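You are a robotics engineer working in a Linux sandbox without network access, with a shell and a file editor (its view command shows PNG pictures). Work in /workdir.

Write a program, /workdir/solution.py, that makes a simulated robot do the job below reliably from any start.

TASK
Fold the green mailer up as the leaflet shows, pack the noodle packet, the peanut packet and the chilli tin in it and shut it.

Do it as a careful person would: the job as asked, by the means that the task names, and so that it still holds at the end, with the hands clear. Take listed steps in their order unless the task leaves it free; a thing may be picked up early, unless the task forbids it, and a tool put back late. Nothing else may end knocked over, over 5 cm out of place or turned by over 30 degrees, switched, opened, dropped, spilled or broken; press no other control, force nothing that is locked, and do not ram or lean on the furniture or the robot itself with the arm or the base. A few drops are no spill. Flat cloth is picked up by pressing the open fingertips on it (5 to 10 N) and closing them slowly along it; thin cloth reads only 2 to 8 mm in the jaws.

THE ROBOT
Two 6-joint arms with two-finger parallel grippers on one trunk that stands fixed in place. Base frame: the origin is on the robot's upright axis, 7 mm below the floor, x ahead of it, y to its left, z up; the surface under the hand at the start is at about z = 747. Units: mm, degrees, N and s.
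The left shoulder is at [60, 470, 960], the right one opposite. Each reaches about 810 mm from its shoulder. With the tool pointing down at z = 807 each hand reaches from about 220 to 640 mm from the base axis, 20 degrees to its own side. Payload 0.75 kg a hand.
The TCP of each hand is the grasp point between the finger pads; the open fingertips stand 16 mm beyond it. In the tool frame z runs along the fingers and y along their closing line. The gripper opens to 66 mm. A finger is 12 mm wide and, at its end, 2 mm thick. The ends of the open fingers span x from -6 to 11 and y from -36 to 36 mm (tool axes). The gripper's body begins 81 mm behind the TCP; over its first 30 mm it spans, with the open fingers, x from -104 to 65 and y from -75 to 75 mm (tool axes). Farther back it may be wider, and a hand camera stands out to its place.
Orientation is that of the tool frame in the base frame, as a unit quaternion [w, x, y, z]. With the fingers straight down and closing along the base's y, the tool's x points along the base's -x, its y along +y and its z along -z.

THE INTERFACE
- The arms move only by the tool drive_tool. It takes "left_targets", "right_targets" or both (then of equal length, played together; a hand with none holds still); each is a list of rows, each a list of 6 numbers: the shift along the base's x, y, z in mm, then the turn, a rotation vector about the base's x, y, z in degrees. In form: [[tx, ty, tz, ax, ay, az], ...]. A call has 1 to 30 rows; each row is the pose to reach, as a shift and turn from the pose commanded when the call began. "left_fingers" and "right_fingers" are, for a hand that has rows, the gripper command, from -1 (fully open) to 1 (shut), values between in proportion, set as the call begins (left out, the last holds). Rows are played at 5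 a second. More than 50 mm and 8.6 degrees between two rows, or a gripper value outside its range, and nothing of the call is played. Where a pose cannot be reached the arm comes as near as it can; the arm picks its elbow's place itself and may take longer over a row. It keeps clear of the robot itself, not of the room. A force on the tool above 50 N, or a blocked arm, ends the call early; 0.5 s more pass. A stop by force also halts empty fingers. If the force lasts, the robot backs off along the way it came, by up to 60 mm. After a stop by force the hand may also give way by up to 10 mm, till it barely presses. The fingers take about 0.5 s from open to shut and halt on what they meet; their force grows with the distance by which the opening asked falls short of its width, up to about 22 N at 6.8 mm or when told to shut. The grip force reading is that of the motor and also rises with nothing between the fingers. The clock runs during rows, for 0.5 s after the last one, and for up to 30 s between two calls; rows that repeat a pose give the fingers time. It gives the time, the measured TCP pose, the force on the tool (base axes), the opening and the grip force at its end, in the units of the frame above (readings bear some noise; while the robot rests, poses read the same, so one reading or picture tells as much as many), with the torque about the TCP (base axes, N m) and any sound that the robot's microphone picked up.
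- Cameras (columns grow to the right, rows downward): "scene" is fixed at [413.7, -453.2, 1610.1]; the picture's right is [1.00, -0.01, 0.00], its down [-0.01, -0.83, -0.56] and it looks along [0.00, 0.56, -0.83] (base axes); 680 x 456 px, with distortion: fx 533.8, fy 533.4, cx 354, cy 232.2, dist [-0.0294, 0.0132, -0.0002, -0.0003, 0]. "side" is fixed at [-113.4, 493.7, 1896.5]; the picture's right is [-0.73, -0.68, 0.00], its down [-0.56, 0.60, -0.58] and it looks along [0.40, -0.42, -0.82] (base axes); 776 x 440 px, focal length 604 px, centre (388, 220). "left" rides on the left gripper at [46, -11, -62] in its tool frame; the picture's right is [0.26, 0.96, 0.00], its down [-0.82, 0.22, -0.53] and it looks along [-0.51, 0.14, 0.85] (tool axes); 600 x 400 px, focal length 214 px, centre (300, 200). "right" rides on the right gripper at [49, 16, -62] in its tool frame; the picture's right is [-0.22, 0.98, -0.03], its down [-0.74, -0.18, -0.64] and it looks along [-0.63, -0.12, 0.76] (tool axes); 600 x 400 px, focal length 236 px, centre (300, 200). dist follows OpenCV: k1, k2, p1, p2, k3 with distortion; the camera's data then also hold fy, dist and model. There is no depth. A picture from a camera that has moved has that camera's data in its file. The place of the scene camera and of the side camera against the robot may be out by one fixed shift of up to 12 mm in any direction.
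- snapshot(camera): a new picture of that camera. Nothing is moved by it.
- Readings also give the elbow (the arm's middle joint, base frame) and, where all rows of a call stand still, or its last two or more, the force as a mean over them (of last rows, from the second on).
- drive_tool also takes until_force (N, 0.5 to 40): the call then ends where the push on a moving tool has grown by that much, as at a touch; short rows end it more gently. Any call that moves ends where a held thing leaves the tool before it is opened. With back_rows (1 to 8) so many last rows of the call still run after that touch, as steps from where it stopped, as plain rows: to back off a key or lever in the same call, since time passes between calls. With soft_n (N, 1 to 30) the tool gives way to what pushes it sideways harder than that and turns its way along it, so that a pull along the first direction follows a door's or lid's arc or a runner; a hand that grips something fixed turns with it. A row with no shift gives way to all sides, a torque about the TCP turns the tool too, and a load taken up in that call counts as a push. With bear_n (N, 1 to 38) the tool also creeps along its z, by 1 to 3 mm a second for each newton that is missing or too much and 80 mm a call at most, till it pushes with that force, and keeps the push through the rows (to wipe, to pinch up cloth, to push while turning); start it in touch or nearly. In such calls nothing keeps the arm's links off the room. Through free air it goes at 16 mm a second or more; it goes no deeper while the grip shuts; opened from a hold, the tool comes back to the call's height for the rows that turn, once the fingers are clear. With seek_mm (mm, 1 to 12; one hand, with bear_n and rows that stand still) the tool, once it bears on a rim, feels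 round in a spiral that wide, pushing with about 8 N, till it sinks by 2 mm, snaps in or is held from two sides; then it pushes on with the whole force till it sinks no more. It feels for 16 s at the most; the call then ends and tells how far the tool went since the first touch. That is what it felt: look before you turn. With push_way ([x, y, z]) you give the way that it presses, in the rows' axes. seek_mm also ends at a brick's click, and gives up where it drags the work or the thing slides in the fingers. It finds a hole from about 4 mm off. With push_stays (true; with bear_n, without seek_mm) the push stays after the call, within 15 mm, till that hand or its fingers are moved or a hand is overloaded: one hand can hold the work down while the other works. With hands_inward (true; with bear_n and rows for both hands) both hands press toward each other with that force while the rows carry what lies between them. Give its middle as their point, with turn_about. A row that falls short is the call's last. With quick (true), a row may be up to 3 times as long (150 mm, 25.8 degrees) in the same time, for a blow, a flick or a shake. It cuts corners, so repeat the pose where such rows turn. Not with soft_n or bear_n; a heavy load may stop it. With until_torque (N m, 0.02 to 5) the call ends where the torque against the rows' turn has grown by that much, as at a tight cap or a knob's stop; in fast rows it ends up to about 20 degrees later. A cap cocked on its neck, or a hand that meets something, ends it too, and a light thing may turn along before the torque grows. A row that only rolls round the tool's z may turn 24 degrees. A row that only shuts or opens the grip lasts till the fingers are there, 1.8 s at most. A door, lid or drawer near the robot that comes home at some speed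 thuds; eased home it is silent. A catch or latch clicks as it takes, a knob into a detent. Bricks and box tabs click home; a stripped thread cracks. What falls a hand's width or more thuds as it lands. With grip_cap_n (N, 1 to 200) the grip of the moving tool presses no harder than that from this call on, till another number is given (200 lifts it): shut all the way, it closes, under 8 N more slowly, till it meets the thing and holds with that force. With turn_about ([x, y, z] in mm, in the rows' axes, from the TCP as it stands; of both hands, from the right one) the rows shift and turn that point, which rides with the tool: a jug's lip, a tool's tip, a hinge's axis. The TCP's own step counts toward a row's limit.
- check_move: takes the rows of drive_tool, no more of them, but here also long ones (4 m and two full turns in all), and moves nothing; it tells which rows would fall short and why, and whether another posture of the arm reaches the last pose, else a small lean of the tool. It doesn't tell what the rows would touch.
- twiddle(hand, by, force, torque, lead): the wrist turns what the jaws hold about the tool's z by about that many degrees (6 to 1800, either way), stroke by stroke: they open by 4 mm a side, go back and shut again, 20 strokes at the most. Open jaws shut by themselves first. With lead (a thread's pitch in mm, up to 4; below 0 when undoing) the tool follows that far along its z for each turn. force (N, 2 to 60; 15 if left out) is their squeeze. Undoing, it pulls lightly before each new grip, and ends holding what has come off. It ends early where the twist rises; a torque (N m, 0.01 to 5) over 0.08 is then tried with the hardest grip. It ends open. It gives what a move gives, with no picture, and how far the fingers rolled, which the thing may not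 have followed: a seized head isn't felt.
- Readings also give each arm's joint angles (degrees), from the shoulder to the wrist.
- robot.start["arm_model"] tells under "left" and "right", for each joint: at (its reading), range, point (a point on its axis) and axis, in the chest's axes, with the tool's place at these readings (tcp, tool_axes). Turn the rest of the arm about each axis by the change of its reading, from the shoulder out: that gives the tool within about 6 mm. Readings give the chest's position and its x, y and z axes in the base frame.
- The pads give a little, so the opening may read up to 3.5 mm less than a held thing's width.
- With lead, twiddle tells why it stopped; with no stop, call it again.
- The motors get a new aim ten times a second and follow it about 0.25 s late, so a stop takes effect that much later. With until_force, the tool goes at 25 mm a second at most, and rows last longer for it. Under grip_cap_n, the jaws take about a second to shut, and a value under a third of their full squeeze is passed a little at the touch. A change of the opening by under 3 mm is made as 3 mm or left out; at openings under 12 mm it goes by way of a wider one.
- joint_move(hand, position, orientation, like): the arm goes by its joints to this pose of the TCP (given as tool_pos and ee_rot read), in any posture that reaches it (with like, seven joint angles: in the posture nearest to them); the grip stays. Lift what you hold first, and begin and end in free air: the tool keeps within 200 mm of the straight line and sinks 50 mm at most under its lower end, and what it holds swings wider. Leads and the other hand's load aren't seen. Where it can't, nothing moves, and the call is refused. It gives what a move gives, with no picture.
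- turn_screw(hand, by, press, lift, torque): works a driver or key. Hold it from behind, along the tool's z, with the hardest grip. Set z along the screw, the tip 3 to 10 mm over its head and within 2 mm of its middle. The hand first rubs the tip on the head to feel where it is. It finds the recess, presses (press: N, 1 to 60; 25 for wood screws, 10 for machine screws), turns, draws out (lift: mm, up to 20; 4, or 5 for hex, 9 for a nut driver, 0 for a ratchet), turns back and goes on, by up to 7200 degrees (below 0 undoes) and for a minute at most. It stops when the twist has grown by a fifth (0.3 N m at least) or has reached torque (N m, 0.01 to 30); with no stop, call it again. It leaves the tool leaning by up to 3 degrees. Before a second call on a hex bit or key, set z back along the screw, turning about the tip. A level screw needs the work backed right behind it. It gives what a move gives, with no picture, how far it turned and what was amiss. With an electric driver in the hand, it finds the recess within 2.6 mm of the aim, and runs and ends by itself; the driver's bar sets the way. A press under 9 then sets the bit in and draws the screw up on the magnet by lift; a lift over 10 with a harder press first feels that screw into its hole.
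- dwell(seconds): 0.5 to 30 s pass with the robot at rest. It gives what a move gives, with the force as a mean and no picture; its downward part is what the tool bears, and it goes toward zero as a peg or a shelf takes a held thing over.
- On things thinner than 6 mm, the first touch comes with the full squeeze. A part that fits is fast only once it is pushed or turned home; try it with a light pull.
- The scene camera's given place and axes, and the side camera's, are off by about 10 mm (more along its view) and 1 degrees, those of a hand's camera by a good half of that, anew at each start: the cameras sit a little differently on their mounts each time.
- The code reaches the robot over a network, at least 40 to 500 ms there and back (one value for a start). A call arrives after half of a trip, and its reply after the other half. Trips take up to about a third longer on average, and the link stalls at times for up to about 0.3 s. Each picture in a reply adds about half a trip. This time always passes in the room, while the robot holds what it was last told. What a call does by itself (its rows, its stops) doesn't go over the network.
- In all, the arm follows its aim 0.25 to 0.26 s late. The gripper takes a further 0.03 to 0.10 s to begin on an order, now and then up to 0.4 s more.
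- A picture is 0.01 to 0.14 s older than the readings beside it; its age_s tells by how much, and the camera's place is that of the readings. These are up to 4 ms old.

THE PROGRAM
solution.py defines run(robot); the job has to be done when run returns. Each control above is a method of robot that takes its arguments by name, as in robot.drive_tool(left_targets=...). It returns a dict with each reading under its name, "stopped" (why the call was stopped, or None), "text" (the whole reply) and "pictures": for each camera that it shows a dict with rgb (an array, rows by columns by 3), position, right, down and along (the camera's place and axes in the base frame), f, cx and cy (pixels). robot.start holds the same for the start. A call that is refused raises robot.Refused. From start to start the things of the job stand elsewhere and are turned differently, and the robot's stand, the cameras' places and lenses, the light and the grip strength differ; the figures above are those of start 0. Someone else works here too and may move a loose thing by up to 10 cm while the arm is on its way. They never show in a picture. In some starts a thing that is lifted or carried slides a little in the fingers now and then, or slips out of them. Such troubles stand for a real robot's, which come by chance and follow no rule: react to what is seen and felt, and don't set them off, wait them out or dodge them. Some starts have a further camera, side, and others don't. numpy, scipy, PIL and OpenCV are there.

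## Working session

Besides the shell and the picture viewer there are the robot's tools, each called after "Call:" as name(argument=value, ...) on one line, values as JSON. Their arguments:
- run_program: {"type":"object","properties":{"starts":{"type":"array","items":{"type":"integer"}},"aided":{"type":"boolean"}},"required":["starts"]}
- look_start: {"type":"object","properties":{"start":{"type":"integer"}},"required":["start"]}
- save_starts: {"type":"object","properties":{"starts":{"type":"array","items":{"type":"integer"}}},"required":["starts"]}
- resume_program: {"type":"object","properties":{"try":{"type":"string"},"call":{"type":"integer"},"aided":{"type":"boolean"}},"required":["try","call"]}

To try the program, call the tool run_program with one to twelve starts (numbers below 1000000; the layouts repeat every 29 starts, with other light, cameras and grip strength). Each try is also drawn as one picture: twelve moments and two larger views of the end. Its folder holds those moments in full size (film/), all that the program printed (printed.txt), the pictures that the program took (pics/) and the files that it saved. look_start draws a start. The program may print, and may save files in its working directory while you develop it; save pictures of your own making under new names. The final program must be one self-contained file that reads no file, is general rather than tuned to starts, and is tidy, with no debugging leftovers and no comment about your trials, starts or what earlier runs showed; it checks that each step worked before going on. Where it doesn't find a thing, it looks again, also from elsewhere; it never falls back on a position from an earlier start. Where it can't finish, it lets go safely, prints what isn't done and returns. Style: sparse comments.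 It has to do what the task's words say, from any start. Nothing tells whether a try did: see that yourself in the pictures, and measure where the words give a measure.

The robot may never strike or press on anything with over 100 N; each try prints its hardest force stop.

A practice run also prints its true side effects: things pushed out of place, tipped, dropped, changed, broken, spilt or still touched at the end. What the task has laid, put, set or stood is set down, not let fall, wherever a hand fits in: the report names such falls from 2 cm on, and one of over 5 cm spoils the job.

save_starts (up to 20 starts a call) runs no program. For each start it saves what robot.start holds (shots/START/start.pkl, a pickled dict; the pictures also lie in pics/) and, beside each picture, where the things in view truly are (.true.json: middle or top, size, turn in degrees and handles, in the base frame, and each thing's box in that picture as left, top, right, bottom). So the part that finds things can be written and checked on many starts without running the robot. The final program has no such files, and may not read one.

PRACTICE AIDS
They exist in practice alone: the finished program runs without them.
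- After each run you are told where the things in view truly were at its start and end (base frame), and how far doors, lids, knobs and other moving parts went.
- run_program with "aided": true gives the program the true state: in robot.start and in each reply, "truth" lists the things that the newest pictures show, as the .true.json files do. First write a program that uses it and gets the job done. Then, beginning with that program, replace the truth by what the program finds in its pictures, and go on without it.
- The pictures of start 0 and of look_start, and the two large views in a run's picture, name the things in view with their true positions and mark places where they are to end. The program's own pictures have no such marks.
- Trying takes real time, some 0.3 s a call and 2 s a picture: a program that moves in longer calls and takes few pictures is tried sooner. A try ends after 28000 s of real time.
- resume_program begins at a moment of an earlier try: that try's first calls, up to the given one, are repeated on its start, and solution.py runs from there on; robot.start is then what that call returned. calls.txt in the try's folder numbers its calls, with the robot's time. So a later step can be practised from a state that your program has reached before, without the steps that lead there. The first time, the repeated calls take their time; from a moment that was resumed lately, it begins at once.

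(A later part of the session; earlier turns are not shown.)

```bash
cd /workdir && cat src/4_moves.py
```

```text
# ---------------------------------------------------------------- hand movements, in the mailer's frame

# Poses, the jaws' opening and force limit, the longest step, the opening below which the card has slipped off,
# and how far the hand may end from its aim.
Move = namedtuple("Move", "poses width cap step least slack", defaults=(None, None, 30, 0, 25))


def crease_moment(angle, rest=0):
    """What a wall resists with; near flat, its ears bear on the side panels too."""
    return 5.07 * np.clip(angle - rest, 0, 0.38 * angle + 9) + 19 * max(0, angle - 140)


def press_down(u, v, R, width):
    return [Move([touch((u, v, 5.5 + up), R) for up in (25, 12, 3, 3, 0)], width)]


def press_rim():
    return [Move([touch((28, 91 + up, WALL + CARD / 2 + up), ori(-90, 56, 90)) for up in (40, 15, 4, 0, 0)], 0)]


def pinch_wall(side):
    s = SIGN[side]
    R = rot(V, -44) @ ori(-90 * s, 0, 90 * s)
    return [Move([touch((-35, 100 * s, 105), R), touch((-35, 90 * s, 85), R), touch((2, 90 * s, 45), R)], 30),
            Move([touch((2, 90 * s, 45), R)] * 4, 0)]


def pinch_lid(angle):
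    def jaws(v):
        R = rot(V, 90 - angle)
        return touch(HALF_U * U + R @ [0, v, 105], R @ ori(90, 72, 0))
    return [Move([jaws(-165), jaws(-165), jaws(-70)], 44), Move([jaws(-70)] * 5, 0, 12, least=0.8)]


def pinch_wing(angle):
    def jaws(d, angle=angle + 3):
        return touch((187, -82 - d * cos(angle), d * sin(angle)), ori(90, 58, -90))
    return [Move([jaws(85), jaws(85), jaws(45), jaws(26, 32)], 22, step=12), Move([jaws(26, 32)] * 5, 0, least=0.8)]


def release(side, grip):
    out = grip.p - 62 * grip.R[:, 2]
    return Move([touch(p, grip.R) for p in (grip.p, grip.p, out + 8 * Z, out + 25 * Z + 30 * SIGN[side] * V)], 28)


def free_edge(name, u, v, roll):
    """Poses with the outer fingertip against the cut edge of a panel, by the panel's angle."""
    _, pivot, way, _ = PANELS[name]

    def edge(angle, inward=0, down=0, out=2, up=0, tilt=7):
        point = pivot + rot(np.cross(way, Z), angle) @ ((u, v, 0) - pivot) + out * way + up * Z
        return touch(point, ori(atan2(-way[1], -way[0]), tilt, roll), 33 * np.sign(roll), -inward * way - down * Z)
    return edge


def prise(edge, force, lift):
    """Sets a fingertip on the table, closes it softly against the edge and lifts that by friction."""
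    return [
        Move([edge(0, out=4, up=up) for up in (40, 15, 8, 2.5)] + [edge(0, 0, down, 4) for down in (1, 3)], 66),
        Move([edge(0, 3, down) for down in (3, 2, 1, 1, 3, 6, 13, 22, 22, 22, 22, 22, 13, 5, 3, 2, 1)]
             + [edge(angle, 3) for angle in (0, 1, 2, 3, 3)], 22, 2),
        Move([edge(3, out=4)] * 3 + [edge(0, 0, down, 4) for down in (0, 1, 3)], 66),
        Move([edge(0, 3, down) for down in (3, 2, 1, 1, 3, 6, 6)], 22, 2, least=30),
        Move([edge(0, force + 1, down) for down in (4, 3, 2, 1)]
             + [edge(angle, force + 1) for angle in (0, 1, 2, 4)] + lift, 22, force, least=26)]


def fork(angle, r, v, rest=None, force=(0, 0, 0), up=0):
    """The lower finger lies under the lid or the back wall, r from the wall's crease."""
    wall = rot(-V, angle)
    point = HALF_U * U + wall @ [r, v, up - np.interp(angle, (0, 8, 85, 150), (0.3, 8, 4, 7))]
    R = ori(*(np.interp(angle, (10, 85, 115, 135, 155), k)
              for k in ((82, 95, 97, 98, 99), (60, 68, 68, 62, 48), (-90, -15, 12, 17, 20))))
    if rest is not None:
        force = wall[:, 2] * crease_moment(angle, rest) / r
    return touch(point, R, -33, force)


def prise_wing():
    edge = free_edge("right wing", 187, -136.1, -90)
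    lift = [edge(a, 3, up=min(0.6 * a, 12)) for a in (*range(6, 34, 3), 33, 33, 33)]
    return prise(edge, 2, lift) + [Move([edge(28, up=6), edge(20, out=12, up=10), edge(20, out=12, up=50)], 66)]


def fork_lid(now, top):
    """Swings lid and back wall up; while they lie flat, the way under them leads through the prised-up wing."""
    def on_arc(angle, rest):
        return fork(angle, *(np.interp(angle, (0, 90, 135), k) for k in ((90, 80, 57), (-76, -68, -54))), rest)

    if now < 8:
        entry = [Move([fork(0, 100, -175, up=25), fork(0, 100, -150, up=10)], 66, step=12),
                 Move([fork(0, 97, -120, up=7), fork(0, 90, -76, up=5)], step=5)]
    else:
        entry = [Move([fork(now - 4, 86, -170, up=max(0, 20 - now)), fork(now - 4, 86, -73, up=max(0, 15 - now))], 66, step=20)]
    rest = 0.6 * (top - 16)
    return entry + [
        Move([on_arc(a, now) for a in [*np.arange(now + 6, top - 14, 6.5), *np.repeat((top - 12, top - 5, top), (3, 3, 14))]]),
        Move([on_arc(a, rest) for a in np.linspace(top - 8, rest - 5, 9)] + [fork(rest - 5, 82, -170)])]


def raise_front(now):
    edge = free_edge("front", -119.4, 30, 90)

    def rim(angle):
        R = ori(0, np.interp(angle, (36, 60, 78), (17.4, 19, 16)), 90)
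        depth = np.interp(angle, (36, 50, 60, 70), (0, 1, 6, 13))
        return touch(rot(V, angle) @ [-WALL, 30, -1.6] - HALF_U * U + depth * R[:, 2], R, 31, 5 * U)

    def face(angle, share=1.0, up=0, r=45):
        wall, R = rot(V, angle), ori(0, np.interp(angle, (75, 140), (16, 24)), 90)
        return touch(wall @ [-r, 30, -2] - HALF_U * U + up * Z, R, 17, wall[:, 2] * share * crease_moment(angle) / r)

    lift = [edge(a, 5, tilt=7 + 0.4 * max(0, a - 10)) for a in (6, 8, 10, 12, 15, 18, 21, 24, 28, 32, 36)]
    if now < 20:
        now, entry = 66, prise(edge, 4, lift) + [Move([rim(a) for a in np.linspace(40, 64, 6)])]
    else:
        entry = [Move([face(now - 16, 0, up, np.interp(now, (20, 70), (72, 45))) for up in (50, 50, 0)], 34)]
    return entry + [
        Move([face(a) for a in [*np.arange(now + 8, 144, 6.5)] + [147] * 16], 34),
        Move([face(a, a / 80 - 1) for a in np.linspace(141, 80, 9)] + [face(76, 0), face(76, 0, 50)])]


def fold_ear(side, end, wall, now, top=140):
    """Sweeps an ear inward; `end` is 1 at the back wall and -1 at the front wall."""
    s = SIGN[side]

    def ear(angle):
        inward, lean = 38 * sin(angle) - 5 * cos(angle), min(wall, 77) + np.interp(angle, (20, 110), (0, 6))
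        azimuth, roll = (np.interp(angle, (30, 100), k) for k in (((92, 68), (-8, 0)) if end > 0 else ((94, 90), (8, 12))))
        return touch((end * (HALF_U + 14 * cos(lean) - inward * sin(lean)), s * (90 + 38 * cos(angle) + 5 * sin(angle)),
                      max(9, 14 * sin(lean) + inward * cos(lean))), ori(-s * azimuth, 47, s * roll))

    def beside(pose):
        return touch((pose.p[0], 165 * s, pose.p[2] + 10), pose.R)

    now = min(now, -12 if end > 0 else -24)
    first = ear(now - 15)
    behind = touch(first.p + 14 * end * U, first.R)
    near = beside(behind) if end > 0 else touch(behind.p + 70 * Z, first.R)
    return [Move([near, behind, first], 0, step=22),
            Move([ear(a) for a in [*np.arange(now, top, 10)] + [top] * 12]),
            Move([ear(a) for a in range(top - 15, 40, -15)] + [beside(ear(45))])]


def nip_ear(side, end, wall, _):
    """Pinches an ear flat against its wall, so that it comes to rest square, and sets that wall upright."""
    def jaws(v, inward, angle=np.clip(wall, 72, 88)):
        R = rot(V, (90 - angle) * end)
        return touch(end * HALF_U * U + R @ [-end * inward, SIGN[side] * v, 45], R @ ori(-90 * SIGN[side], 72, 0))
    return [Move([jaws(150, 6), jaws(74, 6)], 40, step=15),
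            Move([jaws(74, k) for k in (5, 4, 3, 2, 2, 2, 2, 2)] + [jaws(74, 2, 88)] * 3, 0, 14, least=2.5),
            Move([jaws(74, 5, 86), jaws(74, 9, 84), jaws(150, 9, 84)], 48)]


def pinch_ears(back):
    """Pinches the ends of both right ears and pulls them down, which draws the walls almost upright."""
    def jaws(z):
        return touch((9, -90, z), side_hand("right", -2, 28))

    high = jaws(5 + np.clip((86 - back) / 1.1, 0, 9))
    return [Move([jaws(85), jaws(25), high], 36), Move([high] * 6 + [jaws(5)] * 2, 0, least=0.8)]


def side_hand(side, tilt, lean):
    return rot(V, -lean) @ ori(-90 * SIGN[side], tilt, 90 * SIGN[side])


def tip_up(side, grip):
    """Poses in which a hand that pinches its side of the mailer tips the other side off the table."""
    edge = SIGN[side] * HALF_V * V
    return [touch(edge + R @ (grip.p - edge), R @ grip.R, 0, -14 * Z) for R in rot(-SIGN[side] * U, np.linspace(0, 21, 7))]


def inner_wall(outer, bend, r, out):
    """(v, z) of a point outside the inner wall, which is bent by `bend` against the outer one."""
    return sum(length * np.array([cos(a), sin(a)]) for length, a in (
        (HALF_V, 0), (WALL, outer), (6.9, outer + bend / 2), (r, outer + bend), (out, outer + bend - 90)))


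def roll_over(side, bends, lean, r=42, down=0):
    """One finger backs the outer wall while the other leads the inner wall round."""
    poses = []
    for bend in bends + bends[-1:] * 2:
        v, z = inner_wall(90, bend, r, 1.6)
        width, tilt = min(66, np.hypot(94.9 - v, z + r - WALL)), min(52, atan2(z + r - WALL, 94.9 - v))
        poses.append(touch((0, SIGN[side] * v, z), side_hand(side, tilt, lean), -SIGN[side] * width / 2, -down * Z))
    return Move(poses, width, step=12)


def behind_side(side, width, *stages):
    return Move([touch(np.r_[0, inner_wall(outer, bend, r, 2.5) * [SIGN[side], 1]], side_hand(side, tilt, 15),
                       -SIGN[side] * width / 2) for outer, bend, r, tilt in stages], width, step=15)


def under_side(side):
    return [behind_side(side, 0, (35, 0, 125, 35), (14, 0, 90, 48)), behind_side(side, 0, (18, 0, 48, 50))]


def raise_side(side):
    return [behind_side(side, 30, (28, 8, 42, 50), (55, 14, 42, 52)),
            behind_side(side, 66, (65, 16, 42, 52), (80, 20, 42, 52), (90, 25, 42, 52)), roll_over(side, [45, 65, 80], 15)]


def raise_bent_side(side):
    last = roll_over(side, [65, 80], 15)
    p, R, _ = last.poses[0]
    return [Move([touch(p + (0, SIGN[side] * v, z), R) for v, z in ((85, 30), (85, 30), (60, 0))], 66, step=15), last]


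def astride(side, down=0, tilt=-2, z=27):
    return touch((-3, 90.5 * SIGN[side], z), side_hand(side, tilt, 24), 0, -down * Z)


def finish_roll(side):
    return [roll_over(side, [100], 20), roll_over(side, [115], 26),
            *[roll_over(side, [bend], 27, 41, 2) for bend in (135, 150, 163)]]


def squeeze_side(side):
    """Pinches the rolled wall and draws it up a little, so that its foot rides over the floor."""
    return [Move([astride(side, z=20)] * 2, 23), Move([astride(side, z=z) for z in (20, 20, 20, 23, 26, 29, 29, 29)], 0)]


def seat_tabs(side):
    """Presses the pinched wall down, tilted so that the inner fingertip bears."""
    return [Move([astride(side, down, -7) for down in downs])
            for downs in (np.repeat((4, 8, 12, 16), 3), [20] * 6, [25] * 6, [30] * 6)]


def press_top(side):
    over = astride(side, z=86)
    return [Move([astride(side)] * 3 + [over], 26), Move([over] * 3, 0),
            Move([astride(side, z=70)] + [astride(side, down, z=66) for down in (0, 4, 8, 12, 16, 16, 16, 8, 0)] + [over], step=8),
            Move([over] * 3, 26)]


def regrip(side):
    return [Move([astride(side)] * 3, 26, step=15), Move([astride(side)] * 4, 0)]


def poised(grasp):
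    """Where a hand waits before a grasp, with the thing in its camera's sight."""
    return grasp.p + turned(grasp.R, [22, 0, -80])


def pick_up(grasp, width):
    first, near, above = (touch(p, grasp.R) for p in (poised(grasp), grasp.p + 22 * Z, grasp.p + 75 * Z))
    return [Move([first, near], width + 14), Move([grasp], step=6),
            Move([grasp] * 8, 0, 5, least=width - 14), Move([above], step=15, least=width - 14)]


def set_down(place, width=44):
    above = touch(np.r_[place.p[:2] - 25 * place.R[:2, 2], 118], place.R)
    return [Move([above], least=20), Move([above, place], step=10, least=20), Move([place] * 3, width + 10), Move([above], step=20)]


def flatten_wing():
    """Bends the prised-up wing back, out of the way of the side wall."""
    def jaws(angle, d=25):
        return touch((HALF_U + 6 - d * sin(angle), -82 - d * cos(angle), 129), ori(90 - angle, 75, 0))
    return [Move([jaws(5, 95), jaws(5, 95), jaws(5)], 60, step=20), Move([jaws(5)] * 4, 0, least=0.8),
            Move([jaws(a) for a in (-20, -32, -32, -32, -8)]), Move([jaws(-8), jaws(-8), jaws(-8, 95)], 44)]


def nip_wing(side, lid):
    """Sweeps a wing inward, which draws the lid forward a little, and pinches it flat against the lid."""
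    s = SIGN[side]

    def jaws(v, inward, z=129, azimuth=0, force=(0, 0, 0)):
        return touch((HALF_U + 2.2 - inward, s * v, z), ori(-s * (90 + azimuth), 75, 0), 0, force)

    def wing(angle, share=1):
        inward = 39 * sin(angle) - 5 * cos(angle) + np.interp(angle, (0, 30, 60, 100), (0, 15, 13, 2)) + 50 * sin(lid)
        force = share * crease_moment(max(angle, 0)) / 70 * np.array([-cos(angle), -s * sin(angle), 0])
        return jaws(82 + 39 * cos(angle) + 5 * sin(angle), inward, 114, np.interp(angle, (0, 50), (12, 0)), force)

    return [Move([jaws(165, -25, 122, 12)] * 2 + [wing(a) for a in (-25, *range(-10, 121, 10), 125, 125, 125)], 0, step=15),
            Move([wing(100, 0.3), wing(70, 0), jaws(130, 34), jaws(130, 10)], step=15),
            Move([jaws(130, 10)] * 2 + [jaws(55, 10)], 40, step=12),
            Move([jaws(55, k) for k in (8, 6, 4, 2, 2, 2, 2, 2, 2, 2)], 0),
            Move([jaws(55, 6), jaws(55, 12), jaws(140, 12)], 44)]


def on_tuck(lid, tuck, point):
    """A point given from the tuck's crease (outward, left, toward its end), and the tuck's axes."""
    R = rot(-V, lid + tuck)
    return [HALF_U, 0, WALL] + rot(-V, lid) @ Z * LID + R @ point, R


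def fold_tuck(lid, now, top=116):
    """Pinches the tuck from the side, sets the lid upright by it and bends it forward."""
    def jaws(angle, v=-52, d=40, lid=None):
        point, R = on_tuck(min(4, angle / 10) - 1 if lid is None else lid, angle, [0, v, d])
        return touch(point, R @ ori(90, 72, -180))

    rest, upright = 0.61 * (top - 15), [*np.arange(lid, -8 - 0.55 * lid, -6), -10] if lid > 8 else []
    return [Move([jaws(now, -130, 45, lid), jaws(now, lid=lid)], 40),
            Move([jaws(now, lid=k) for k in (lid, lid, lid, lid, *upright)], 0, least=0.8),
            Move([jaws(a) for a in [*np.arange(now, top, 7)] + [top] * 4 + [*np.arange(top - 7, rest, -7)]]),
            Move([jaws(rest), jaws(rest), jaws(rest, -150, 60)], 30)]


def shut_lid(lid, tuck):
    """The front finger holds the tuck bent in while the rear one swings the lid down."""
    def front(lid, angle, gap=0, width=58):
        return touch(on_tuck(lid, angle, [1.6 + gap, 0, 40])[0], rot(V, 16) @ ori(90, 18, 0), width / 2)

    def rear(lid, tilt=None, down=0):
        R = rot(-V, lid - 28 if tilt is None else tilt) @ ori(90, np.interp(lid, (12, 50), (18, 0)), 0)
        return touch([HALF_U, 0, WALL] + rot(-V, lid) @ [1.6, 0, 75], R, -21, -down * Z)

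    return [Move([front(lid, tuck, 35), front(lid, tuck, 15)], 58, slack=9),
            Move([front(*k) for k in ((lid, tuck), (5 + lid / 2, 76), (10, 92), (12, 105), (12, 114))], step=10, slack=13),
            Move([front(12, 115, width=42)] * 3, 42),
            Move([rear(a) for a in (20, 30, 40, 50, 58, 68)], step=10),
            Move([rear(70, 25), rear(76, 10), rear(84, 0)], step=8),
            *press_lid()[1:]]


def press_lid():
    def above(up, down=0):
        return touch((-18, 0, WALL + CARD / 2 + up), ori(90, 0, 0), -21, -down * Z)
    return [Move([above(110), above(10)], 42, step=10), Move([above(0, down) for down in (0, 4, 8, 12, 12, 12)], step=6)]


class Hold(namedtuple("Hold", "side moves force")):
    """The hand that holds the mailer, the moves that take it there, and how hard it presses down."""

    def task(self, mailer):
        return self.side, self.moves(mailer)


HOLD_BASE = Hold("left", lambda m: press_down(-19, 66, ori(-79, 38, 0), 60), 27)
HOLD_ASIDE = Hold("left", lambda m: press_down(-20, 146, ori(-86, 40, 0), 62), 27)
HOLD_OUTER = Hold("left", lambda m: press_down(18, 114, ori(-86, 40, 0), 40), 27)
HOLD_EARS = Hold("right", lambda m: pinch_ears(m["back"]), 22)
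HOLD_LEFT = Hold("left", lambda m: pinch_wall("left"), 17)
HOLD_RIGHT = Hold("right", lambda m: pinch_wall("right"), 17)
HOLD_RIM = Hold("left", lambda m: press_rim(), 12)

# The tin and the peanuts go side by side on the floor, and the noodles across both.
GOODS = [TIN, PEANUTS, NOODLES]
BERTHS = {TIN.name: touch((5, -38, 15), rot(U, -14) @ ori(0, 24, 180)), PEANUTS.name: touch((6, 27, 12), ori(0, 24, 180)),
          NOODLES.name: touch((4, -4, 33), rot(V, -16) @ ori(-90, 16, 0))}


class Fold(namedtuple("Fold", "name side moves hold expected enough")):
    """A crease, the hand and moves that fold it, the other hand's hold, and the angles it should and must keep."""

    def tasks(self, mailer):
        return [(self.side, self.moves(mailer)), self.hold.task(mailer)]


WALLS = [Fold("right wing", "right", lambda m: prise_wing(), HOLD_BASE, 24, 15),
         Fold("back", "right", lambda m: fork_lid(m["back"], 90), HOLD_BASE, 44, 34),
         Fold("back", "right", lambda m: fork_lid(m["back"], 155), HOLD_ASIDE, 80, 70),
         Fold("front", "right", lambda m: raise_front(m["front"]), HOLD_OUTER, 83, 72)]
EARS = [Fold(f"{side} {wall} ear", side, lambda m, f=moves, s=side, w=wall, e=end: f(s, e, m[w], m[f"{s} {w} ear"]), hold, *angles)
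        for side, hold in (("right", HOLD_OUTER), ("left", HOLD_EARS))
        for moves, *angles in ((fold_ear, 72, 45), (nip_ear, 90, 78)) for wall, end in (("back", 1), ("front", -1))]
FLAT_WING = Fold("right wing", "right", lambda m: flatten_wing(), HOLD_LEFT, -8, 6)
FLAPS = [Fold("left wing", "left", lambda m: nip_wing("left", m["lid"]), HOLD_RIGHT, 90, 65),
         Fold("tuck", "right", lambda m: fold_tuck(m["lid"], m["tuck"]), HOLD_LEFT, 59, 40),
         Fold("right wing", "right", lambda m: nip_wing("right", m["lid"]), HOLD_LEFT, 90, 65)]
```

```bash
cd /workdir && cat src/5_cell.py
```

```text
# ---------------------------------------------------------------- looking and getting about

def key_poses(moves):
    """A few poses that stand for the moves, as arrays."""
    kept = moves[0].poses[:1]
    for move in moves:
        for pose in move.poses:
            if norm(pose.p - kept[-1].p) + 2 * norm(logm(pose.R.T @ kept[-1].R)) > (4 if pose is move.poses[-1] else 24):
                kept += between(kept[-1], pose, 60, 16)
    return Pose(np.array([pose.p for pose in kept]), np.array([pose.R for pose in kept]))


class Cell(Body):
    """The robot with what it has seen on the table."""

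    def __init__(self, robot):
        super().__init__(robot)
        self.cameras = {name: Camera(self.arms.get(name)) for name in robot.start["pictures"]}
        self.first = {name: View(self.cameras[name], data) for name, data in robot.start["pictures"].items()}
        self.fixed = [name for name in self.cameras if name not in self.arms]
        self.mailer = None
        self.table = None
        self.blocks = {"platform": PLATFORM, "mast": MAST}
        self.margin = 45
        self.rng = np.random.default_rng(0)

    def snapshot(self, name):
        return self.robot.snapshot(camera=name)["pictures"][name]

    def view(self, name):
        view = View(self.cameras[name], self.snapshot(name))
        for arm in self.arms.values():
            if arm.side != name:
                view.hide(*arm.balls(arm.q))
        return view

    def gauge(self, side):
        """A function of postures that gives the arm's balls and their gaps to table, other arm, card and things."""
        arm, other, card = self.arms[side], self.arms[OTHER[side]], self.mailer.cloud()
        raised, (others, sizes) = cKDTree(card[card[:, 2] > self.mailer["z"] + 6]), other.balls(other.q)

        def gaps(q, width=None):
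            middles, radii = arm.balls(q, width)
            distances = [np.minimum(middles[..., 2] - self.mailer["z"] - CLUTTER, -SPACE.distance(middles)),
                         (cdist(middles.reshape(-1, 3), others) - sizes).min(1).reshape(middles.shape[:-1]),
                         raised.query(middles, distance_upper_bound=120)[0].clip(0, 120) - CARD]
            return middles, np.stack(distances + [b.distance(middles) for b in self.blocks.values()], -1) - radii[:, None]
        return gaps

    def waypoint(self, arm, ends):
        """A random posture: one of the ends drawn back, or a scattered mix of both."""
        if self.rng.random() < 0.4:
            q = ends[self.rng.integers(2)]
            p, R, _ = arm.tip_at(q)
            away = self.rng.random(3) ** 2 @ [250 * Z, -120 * R[:, 2], 150 * SIGN[arm.side] * Y]
            q = min(arm.postures(p + away, R), key=lambda near: norm(near - q))
        else:
            shares = self.rng.uniform(-0.5, 1.5, 2).clip(0, 1).repeat(3)
            q = ends[0] + shares * (ends[1] - ends[0]) + self.rng.normal(size=6) * self.rng.uniform(3, 35)
        q = q.clip(arm.chain.low + 8, arm.chain.high - 8)
        x, y, z = arm.chain.fk(q)[0]
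        return q if 120 < x < 720 and abs(y) < 580 and z < 1200 and q[2] < 160 else self.waypoint(arm, ends)

    def route(self, side, goal, direct=True):
        """Postures that lead to the goal clear of everything; near either end its own gaps are enough."""
        arm, gaps = self.arms[side], self.gauge(side)
        ends = [gaps(q) for q in (arm.q, goal)]

        def advance(a, b):
            q = np.linspace(a, b, int(np.abs(b - a) @ [0.5, 0.5, 0.4, 0.2, 0.2, 0.1]) + 3)
            middles, gap = gaps(q)
            need = np.min([g - 4 + 0.2 * norm(middles - m)[..., None] for m, g in ends], 0)
            free = (gap >= np.minimum(need, self.margin)).all((1, 2))
            return b if free.all() else q[int(0.7 * free.argmin())]

        def shortened(path):
            if len(path) == 1:
                return []
            k = next(k for k in range(len(path) - 1, 0, -1) if k == 1 or advance(path[0], path[k]) is path[k])
            return [path[k]] + shortened(path[k:])

        if direct and advance(arm.q, goal) is goal:
            return [goal]
        trees, found = ([[arm.q]], [[goal]]), []
        for i in range(600):
            target, paths = self.waypoint(arm, (arm.q, goal)), {}
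            for k in (i % 2, 1 - i % 2):
                paths[k] = min(trees[k], key=lambda path: norm(path[-1] - target))
                reached, target = target, advance(paths[k][-1], target)
                if norm(target - paths[k][-1]) > 3:
                    trees[k].append(paths[k] + [target])
            if reached is target:
                path = paths[0] + [target] + paths[1][::-1]
                found.append(shortened(path) if direct else path[1:2] + shortened(path[1:]))
            if found and i > 40:
                return min(found, key=lambda path: np.sum(norm(np.diff([arm.q] + path, axis=0)) + 40))
        raise Stuck(f"the {side} arm has no free way")

    def travel(self, side, goal, tries=3):
        arm = self.arms[side]
        try:
            stops = self.route(side, goal, tries == 3)
            while stops:
                tips = arm.chain.fk(np.linspace(arm.q_aim, stops[0], 9))[0]
                if norm(tips - np.linspace(tips[0], tips[-1], 9)).max() > 130 or tips[:, 2].min() < tips[::8, 2].min() - 25:
                    stops.insert(0, (arm.q_aim + stops[0]) / 2)
                else:
                    self.swing(side, stops.pop(0))
        except Stuck:
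            if tries == 1:
                raise
            self.travel(side, goal, tries - 1)

    def park(self, side):
        q = self.arms[side].postures(np.array([340, 440 * SIGN[side], 960]), ori(0, 0, 0))
        q = q[np.abs(q[:, 3]).argmin()]
        if norm(q - self.arms[side].q) > 5:
            self.travel(side, q)

    def viewpoints(self, side, target, heights, slant, aside=(14, 14), count=900):
        """Free postures in which a hand's camera has the target in the part of its picture beside the fingers."""
        arm, view = self.arms[side], self.first[side]
        tip = arm.tip_at(view.q)
        at = target + np.c_[self.rng.uniform(-slant, slant, (count, 2)), np.ones(count)] * self.rng.uniform(*heights, (count, 1))
        along = unit(target - at)
        right = unit(np.cross(self.rng.normal(size=(count, 3)), along))
        R = np.stack([right, np.cross(along, right), along], 2) @ rot(X, -self.rng.uniform(*aside, count)) @ view.R.T @ tip.R
        q, room = arm.ease((at + R @ tip.R.T @ (tip.p - view.p))[:, None], R[:, None])
        q = q[(room > 12) & (R[:, 2, 2] < -0.35) & (np.abs(q[..., 0, 0]) < 95), 0]
        middles, gaps = self.gauge(side)(q)
        p, R = arm.chain.fk(q)[:2]
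        lens = (p + R @ arm.lens)[:, None]
        behind_arm = np.sum(unit(middles[:, -9:] - lens) * unit(target - lens), 2).max(1) > cos(55)
        return q[(gaps.min((1, 2)) > self.margin) & ~behind_arm]

    def telling_postures(self, side, count):
        """The postures whose pictures of the blank tell most about an arm's joint offsets."""
        arm, view = self.arms[side], self.first[side]
        middle = self.mailer.to_base(touch((50, 20 * SIGN[side], 0), np.eye(3))).p
        postures = self.viewpoints(side, middle, (140, 300), 0.8)
        p, R, points, axes = arm.chain.fk(postures + arm.offset)
        lens, own = (p + R @ arm.lens)[:, None], np.swapaxes(R, 1, 2)
        blank = np.broadcast_to(self.mailer.twists()[:4], (len(p), 4, 6))
        T = np.concatenate([twist(axes, points), slide(own), twist(own, lens), blank], 1)
        blur = (norm(lens - middle)[..., None] / 220) ** 1.5
        J = np.concatenate([T[..., :3] / 0.003, (T[..., 3:] + np.cross(T[..., :3], lens)) / blur], 2)
        gains, known, chosen = J @ np.swapaxes(J, 1, 2), np.diag(np.r_[view.camera.spread, 9, 9, 9, 2] ** -2.0), []
        for _ in range(min(count, len(p))):
            worth = np.linalg.slogdet(known + gains)[1]
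            worth[chosen] = -np.inf
            chosen.append(worth.argmax())
            known = known + gains[chosen[-1]]
        return list(postures[chosen])

    def first_sight(self, views):
        """Finds the blank, the leaflet and the board, and corrects the cameras roughly."""
        fixed = [view for view in views if not view.camera.arm]
        self.mailer = find_blank(fixed, TABLE) or find_blank(views, TABLE) or self.mailer
        if not self.mailer:
            raise Stuck("the mailer is not in sight")
        frames = self.mailer.frames()
        for view in views:
            def cover(offset):
                view.camera.fix[:6] = offset
                view.place()
                return view.cover(*frames)
            if view.camera.arm:
                cover(climb(cover, view.camera.fix[:6].copy(), [0, 0, 0, 4, 4, 4], 3))
        self.adjust(views, (20, 12, 8, 5, 3, 3))

    def adjust(self, views, reaches):
        spread = np.r_[30, 30, 8, 5, np.zeros(len(STATE) - 4)]
        agree = fit(views, self.mailer, spread, reaches, self.cameras.values())[0]
        wide = [view for view in views if view.p[2] > self.mailer["z"] + 300]
        for name, find in (("leaflet", find_leaflet), ("board", find_board)):
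            block = find(wide, self.mailer["z"] - CARD / 2)
            if block:
                self.blocks[name] = block
        return agree

    def calibrate(self):
        """Learns the errors of arms and cameras from pictures of the flat blank."""
        views = list(self.first.values())
        self.first_sight(views)
        self.park("left")
        for _ in range(3):
            for side in ("right", "left"):
                arm, postures = self.arms[side], self.telling_postures(side, 8)
                while postures:
                    postures.sort(key=lambda q: norm(q - arm.q))
                    self.travel(side, postures.pop(0))
                    views.append(self.view(side))
                self.park(side)
            before = self.mailer.cloud()
            last = self.look()
            if norm(self.mailer.cloud() - before).max() < 4:
                break
            views = last
        if np.median(self.adjust(views + last, (30, 20, 12, 8, 5, 3, 3))) < 60 or not {"leaflet", "board"} <= set(self.blocks):
            raise Stuck("the cameras do not show the table well enough")
        self.seek(GOODS, GOODS)
        self.survey()

    def survey(self):
        """Notes how near the table surely comes, from the board on it and the blank, which may jut over its edge."""
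        board, y = self.blocks["board"], np.arange(-900, 901, 30)
        corners = oblong(*2 * board.half[:2]) @ board.R[:2, :2].T + board.middle[:2]
        lying = np.vstack([self.mailer.cloud()[:, :2] + (30, 0), corners - (10, 0)])
        self.table = y, (lying[:, :1] + 0.1 * np.abs(lying[:, 1:] - y)).min(0)
        self.margin = 22

    def overhang(self, points):
        return np.interp(points[..., 1], *self.table) - points[..., 0]

    def step_back(self, side):
        """Takes a hand to where it sees the mailer well and hides little of it."""
        arm, middle = self.arms[side], self.mailer.state[:3] + 50 * Z
        postures = self.viewpoints(side, middle, (220, 320), 1.1)
        balls, cost = arm.balls(postures)[0] - middle, norm(postures - arm.q)
        for name in self.fixed:
            cost += 2 * (220 - norm(np.cross(balls, unit(self.first[name].p - middle))).min(1)).clip(0)
        self.travel(side, postures[cost.argmin()]) if len(postures) else self.park(side)

    def look(self, *creases):
        """Finds the mailer again, and measures the named creases and the walls that still spring."""
        high = [side for side, arm in self.arms.items() if arm.pose().p[2] > self.mailer["z"] + 150]
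        views = [self.view(name) for name in self.fixed + high]
        seen, share, doubt = locate(views, self.mailer, creases)
        if doubt > 1 or share < 0.75:
            views += [self.view(side) for side in SIGN if side not in high]
            seen, share, _ = locate(views, self.mailer, creases)
        for enough in (0.72, 0.62, 0.55):
            if share < enough:
                seen, share = max((seen, share), locate(views, self.mailer, creases, self.rng)[:2], key=lambda k: k[1])
        if share < 0.5:
            raise Stuck("the mailer does not look as it should")
        self.mailer.state[:] = seen.state
        return views

    def spot(self, view, good, middle, reach, least):
        """Looks for a good on the table, the board and the mailer's floor, and notes where it is."""
        grid = np.insert(level_grid(middle[:2] - reach, middle[:2] + reach, 2), 2, self.mailer["z"] - CARD / 2, 2)
        grid[..., 2] += THICK + BOARD * (self.blocks["board"].distance(grid) < 0) + CARD * self.mailer.holds(grid)
        block, score = find_good(view, good, grid, 2)
        if score > least:
            self.blocks[good.name] = block

    def seek(self, needed, goods):
        """Looks for the goods with the left hand's camera, from above the board and on toward the mailer."""
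        known = [self.blocks.pop(good.name, None) for good in goods]
        board = self.blocks["board"]
        ends = board.half[:2].max() * board.R[:, board.half[:2].argmax()] / 2
        targets = [board.middle + k for k in (0, ends, -ends, (self.mailer.state[:3] - board.middle) / 2)]
        for target in [(known[0] or board).middle, *targets, self.mailer.state[:3]] * 2:
            postures = self.viewpoints("left", target, (210, 290), 0.45, (0, 18))[:25]
            if len(postures):
                self.travel("left", postures[norm(postures - self.arms["left"].q).argmin()])
                view = self.view("left")
                for good in goods:
                    self.spot(view, good, target, 280, 0.8)
            if all(good.name in self.blocks for good in needed):
                return
        raise Stuck(f"the {next(good.name for good in needed if good.name not in self.blocks)} is not in sight")
```

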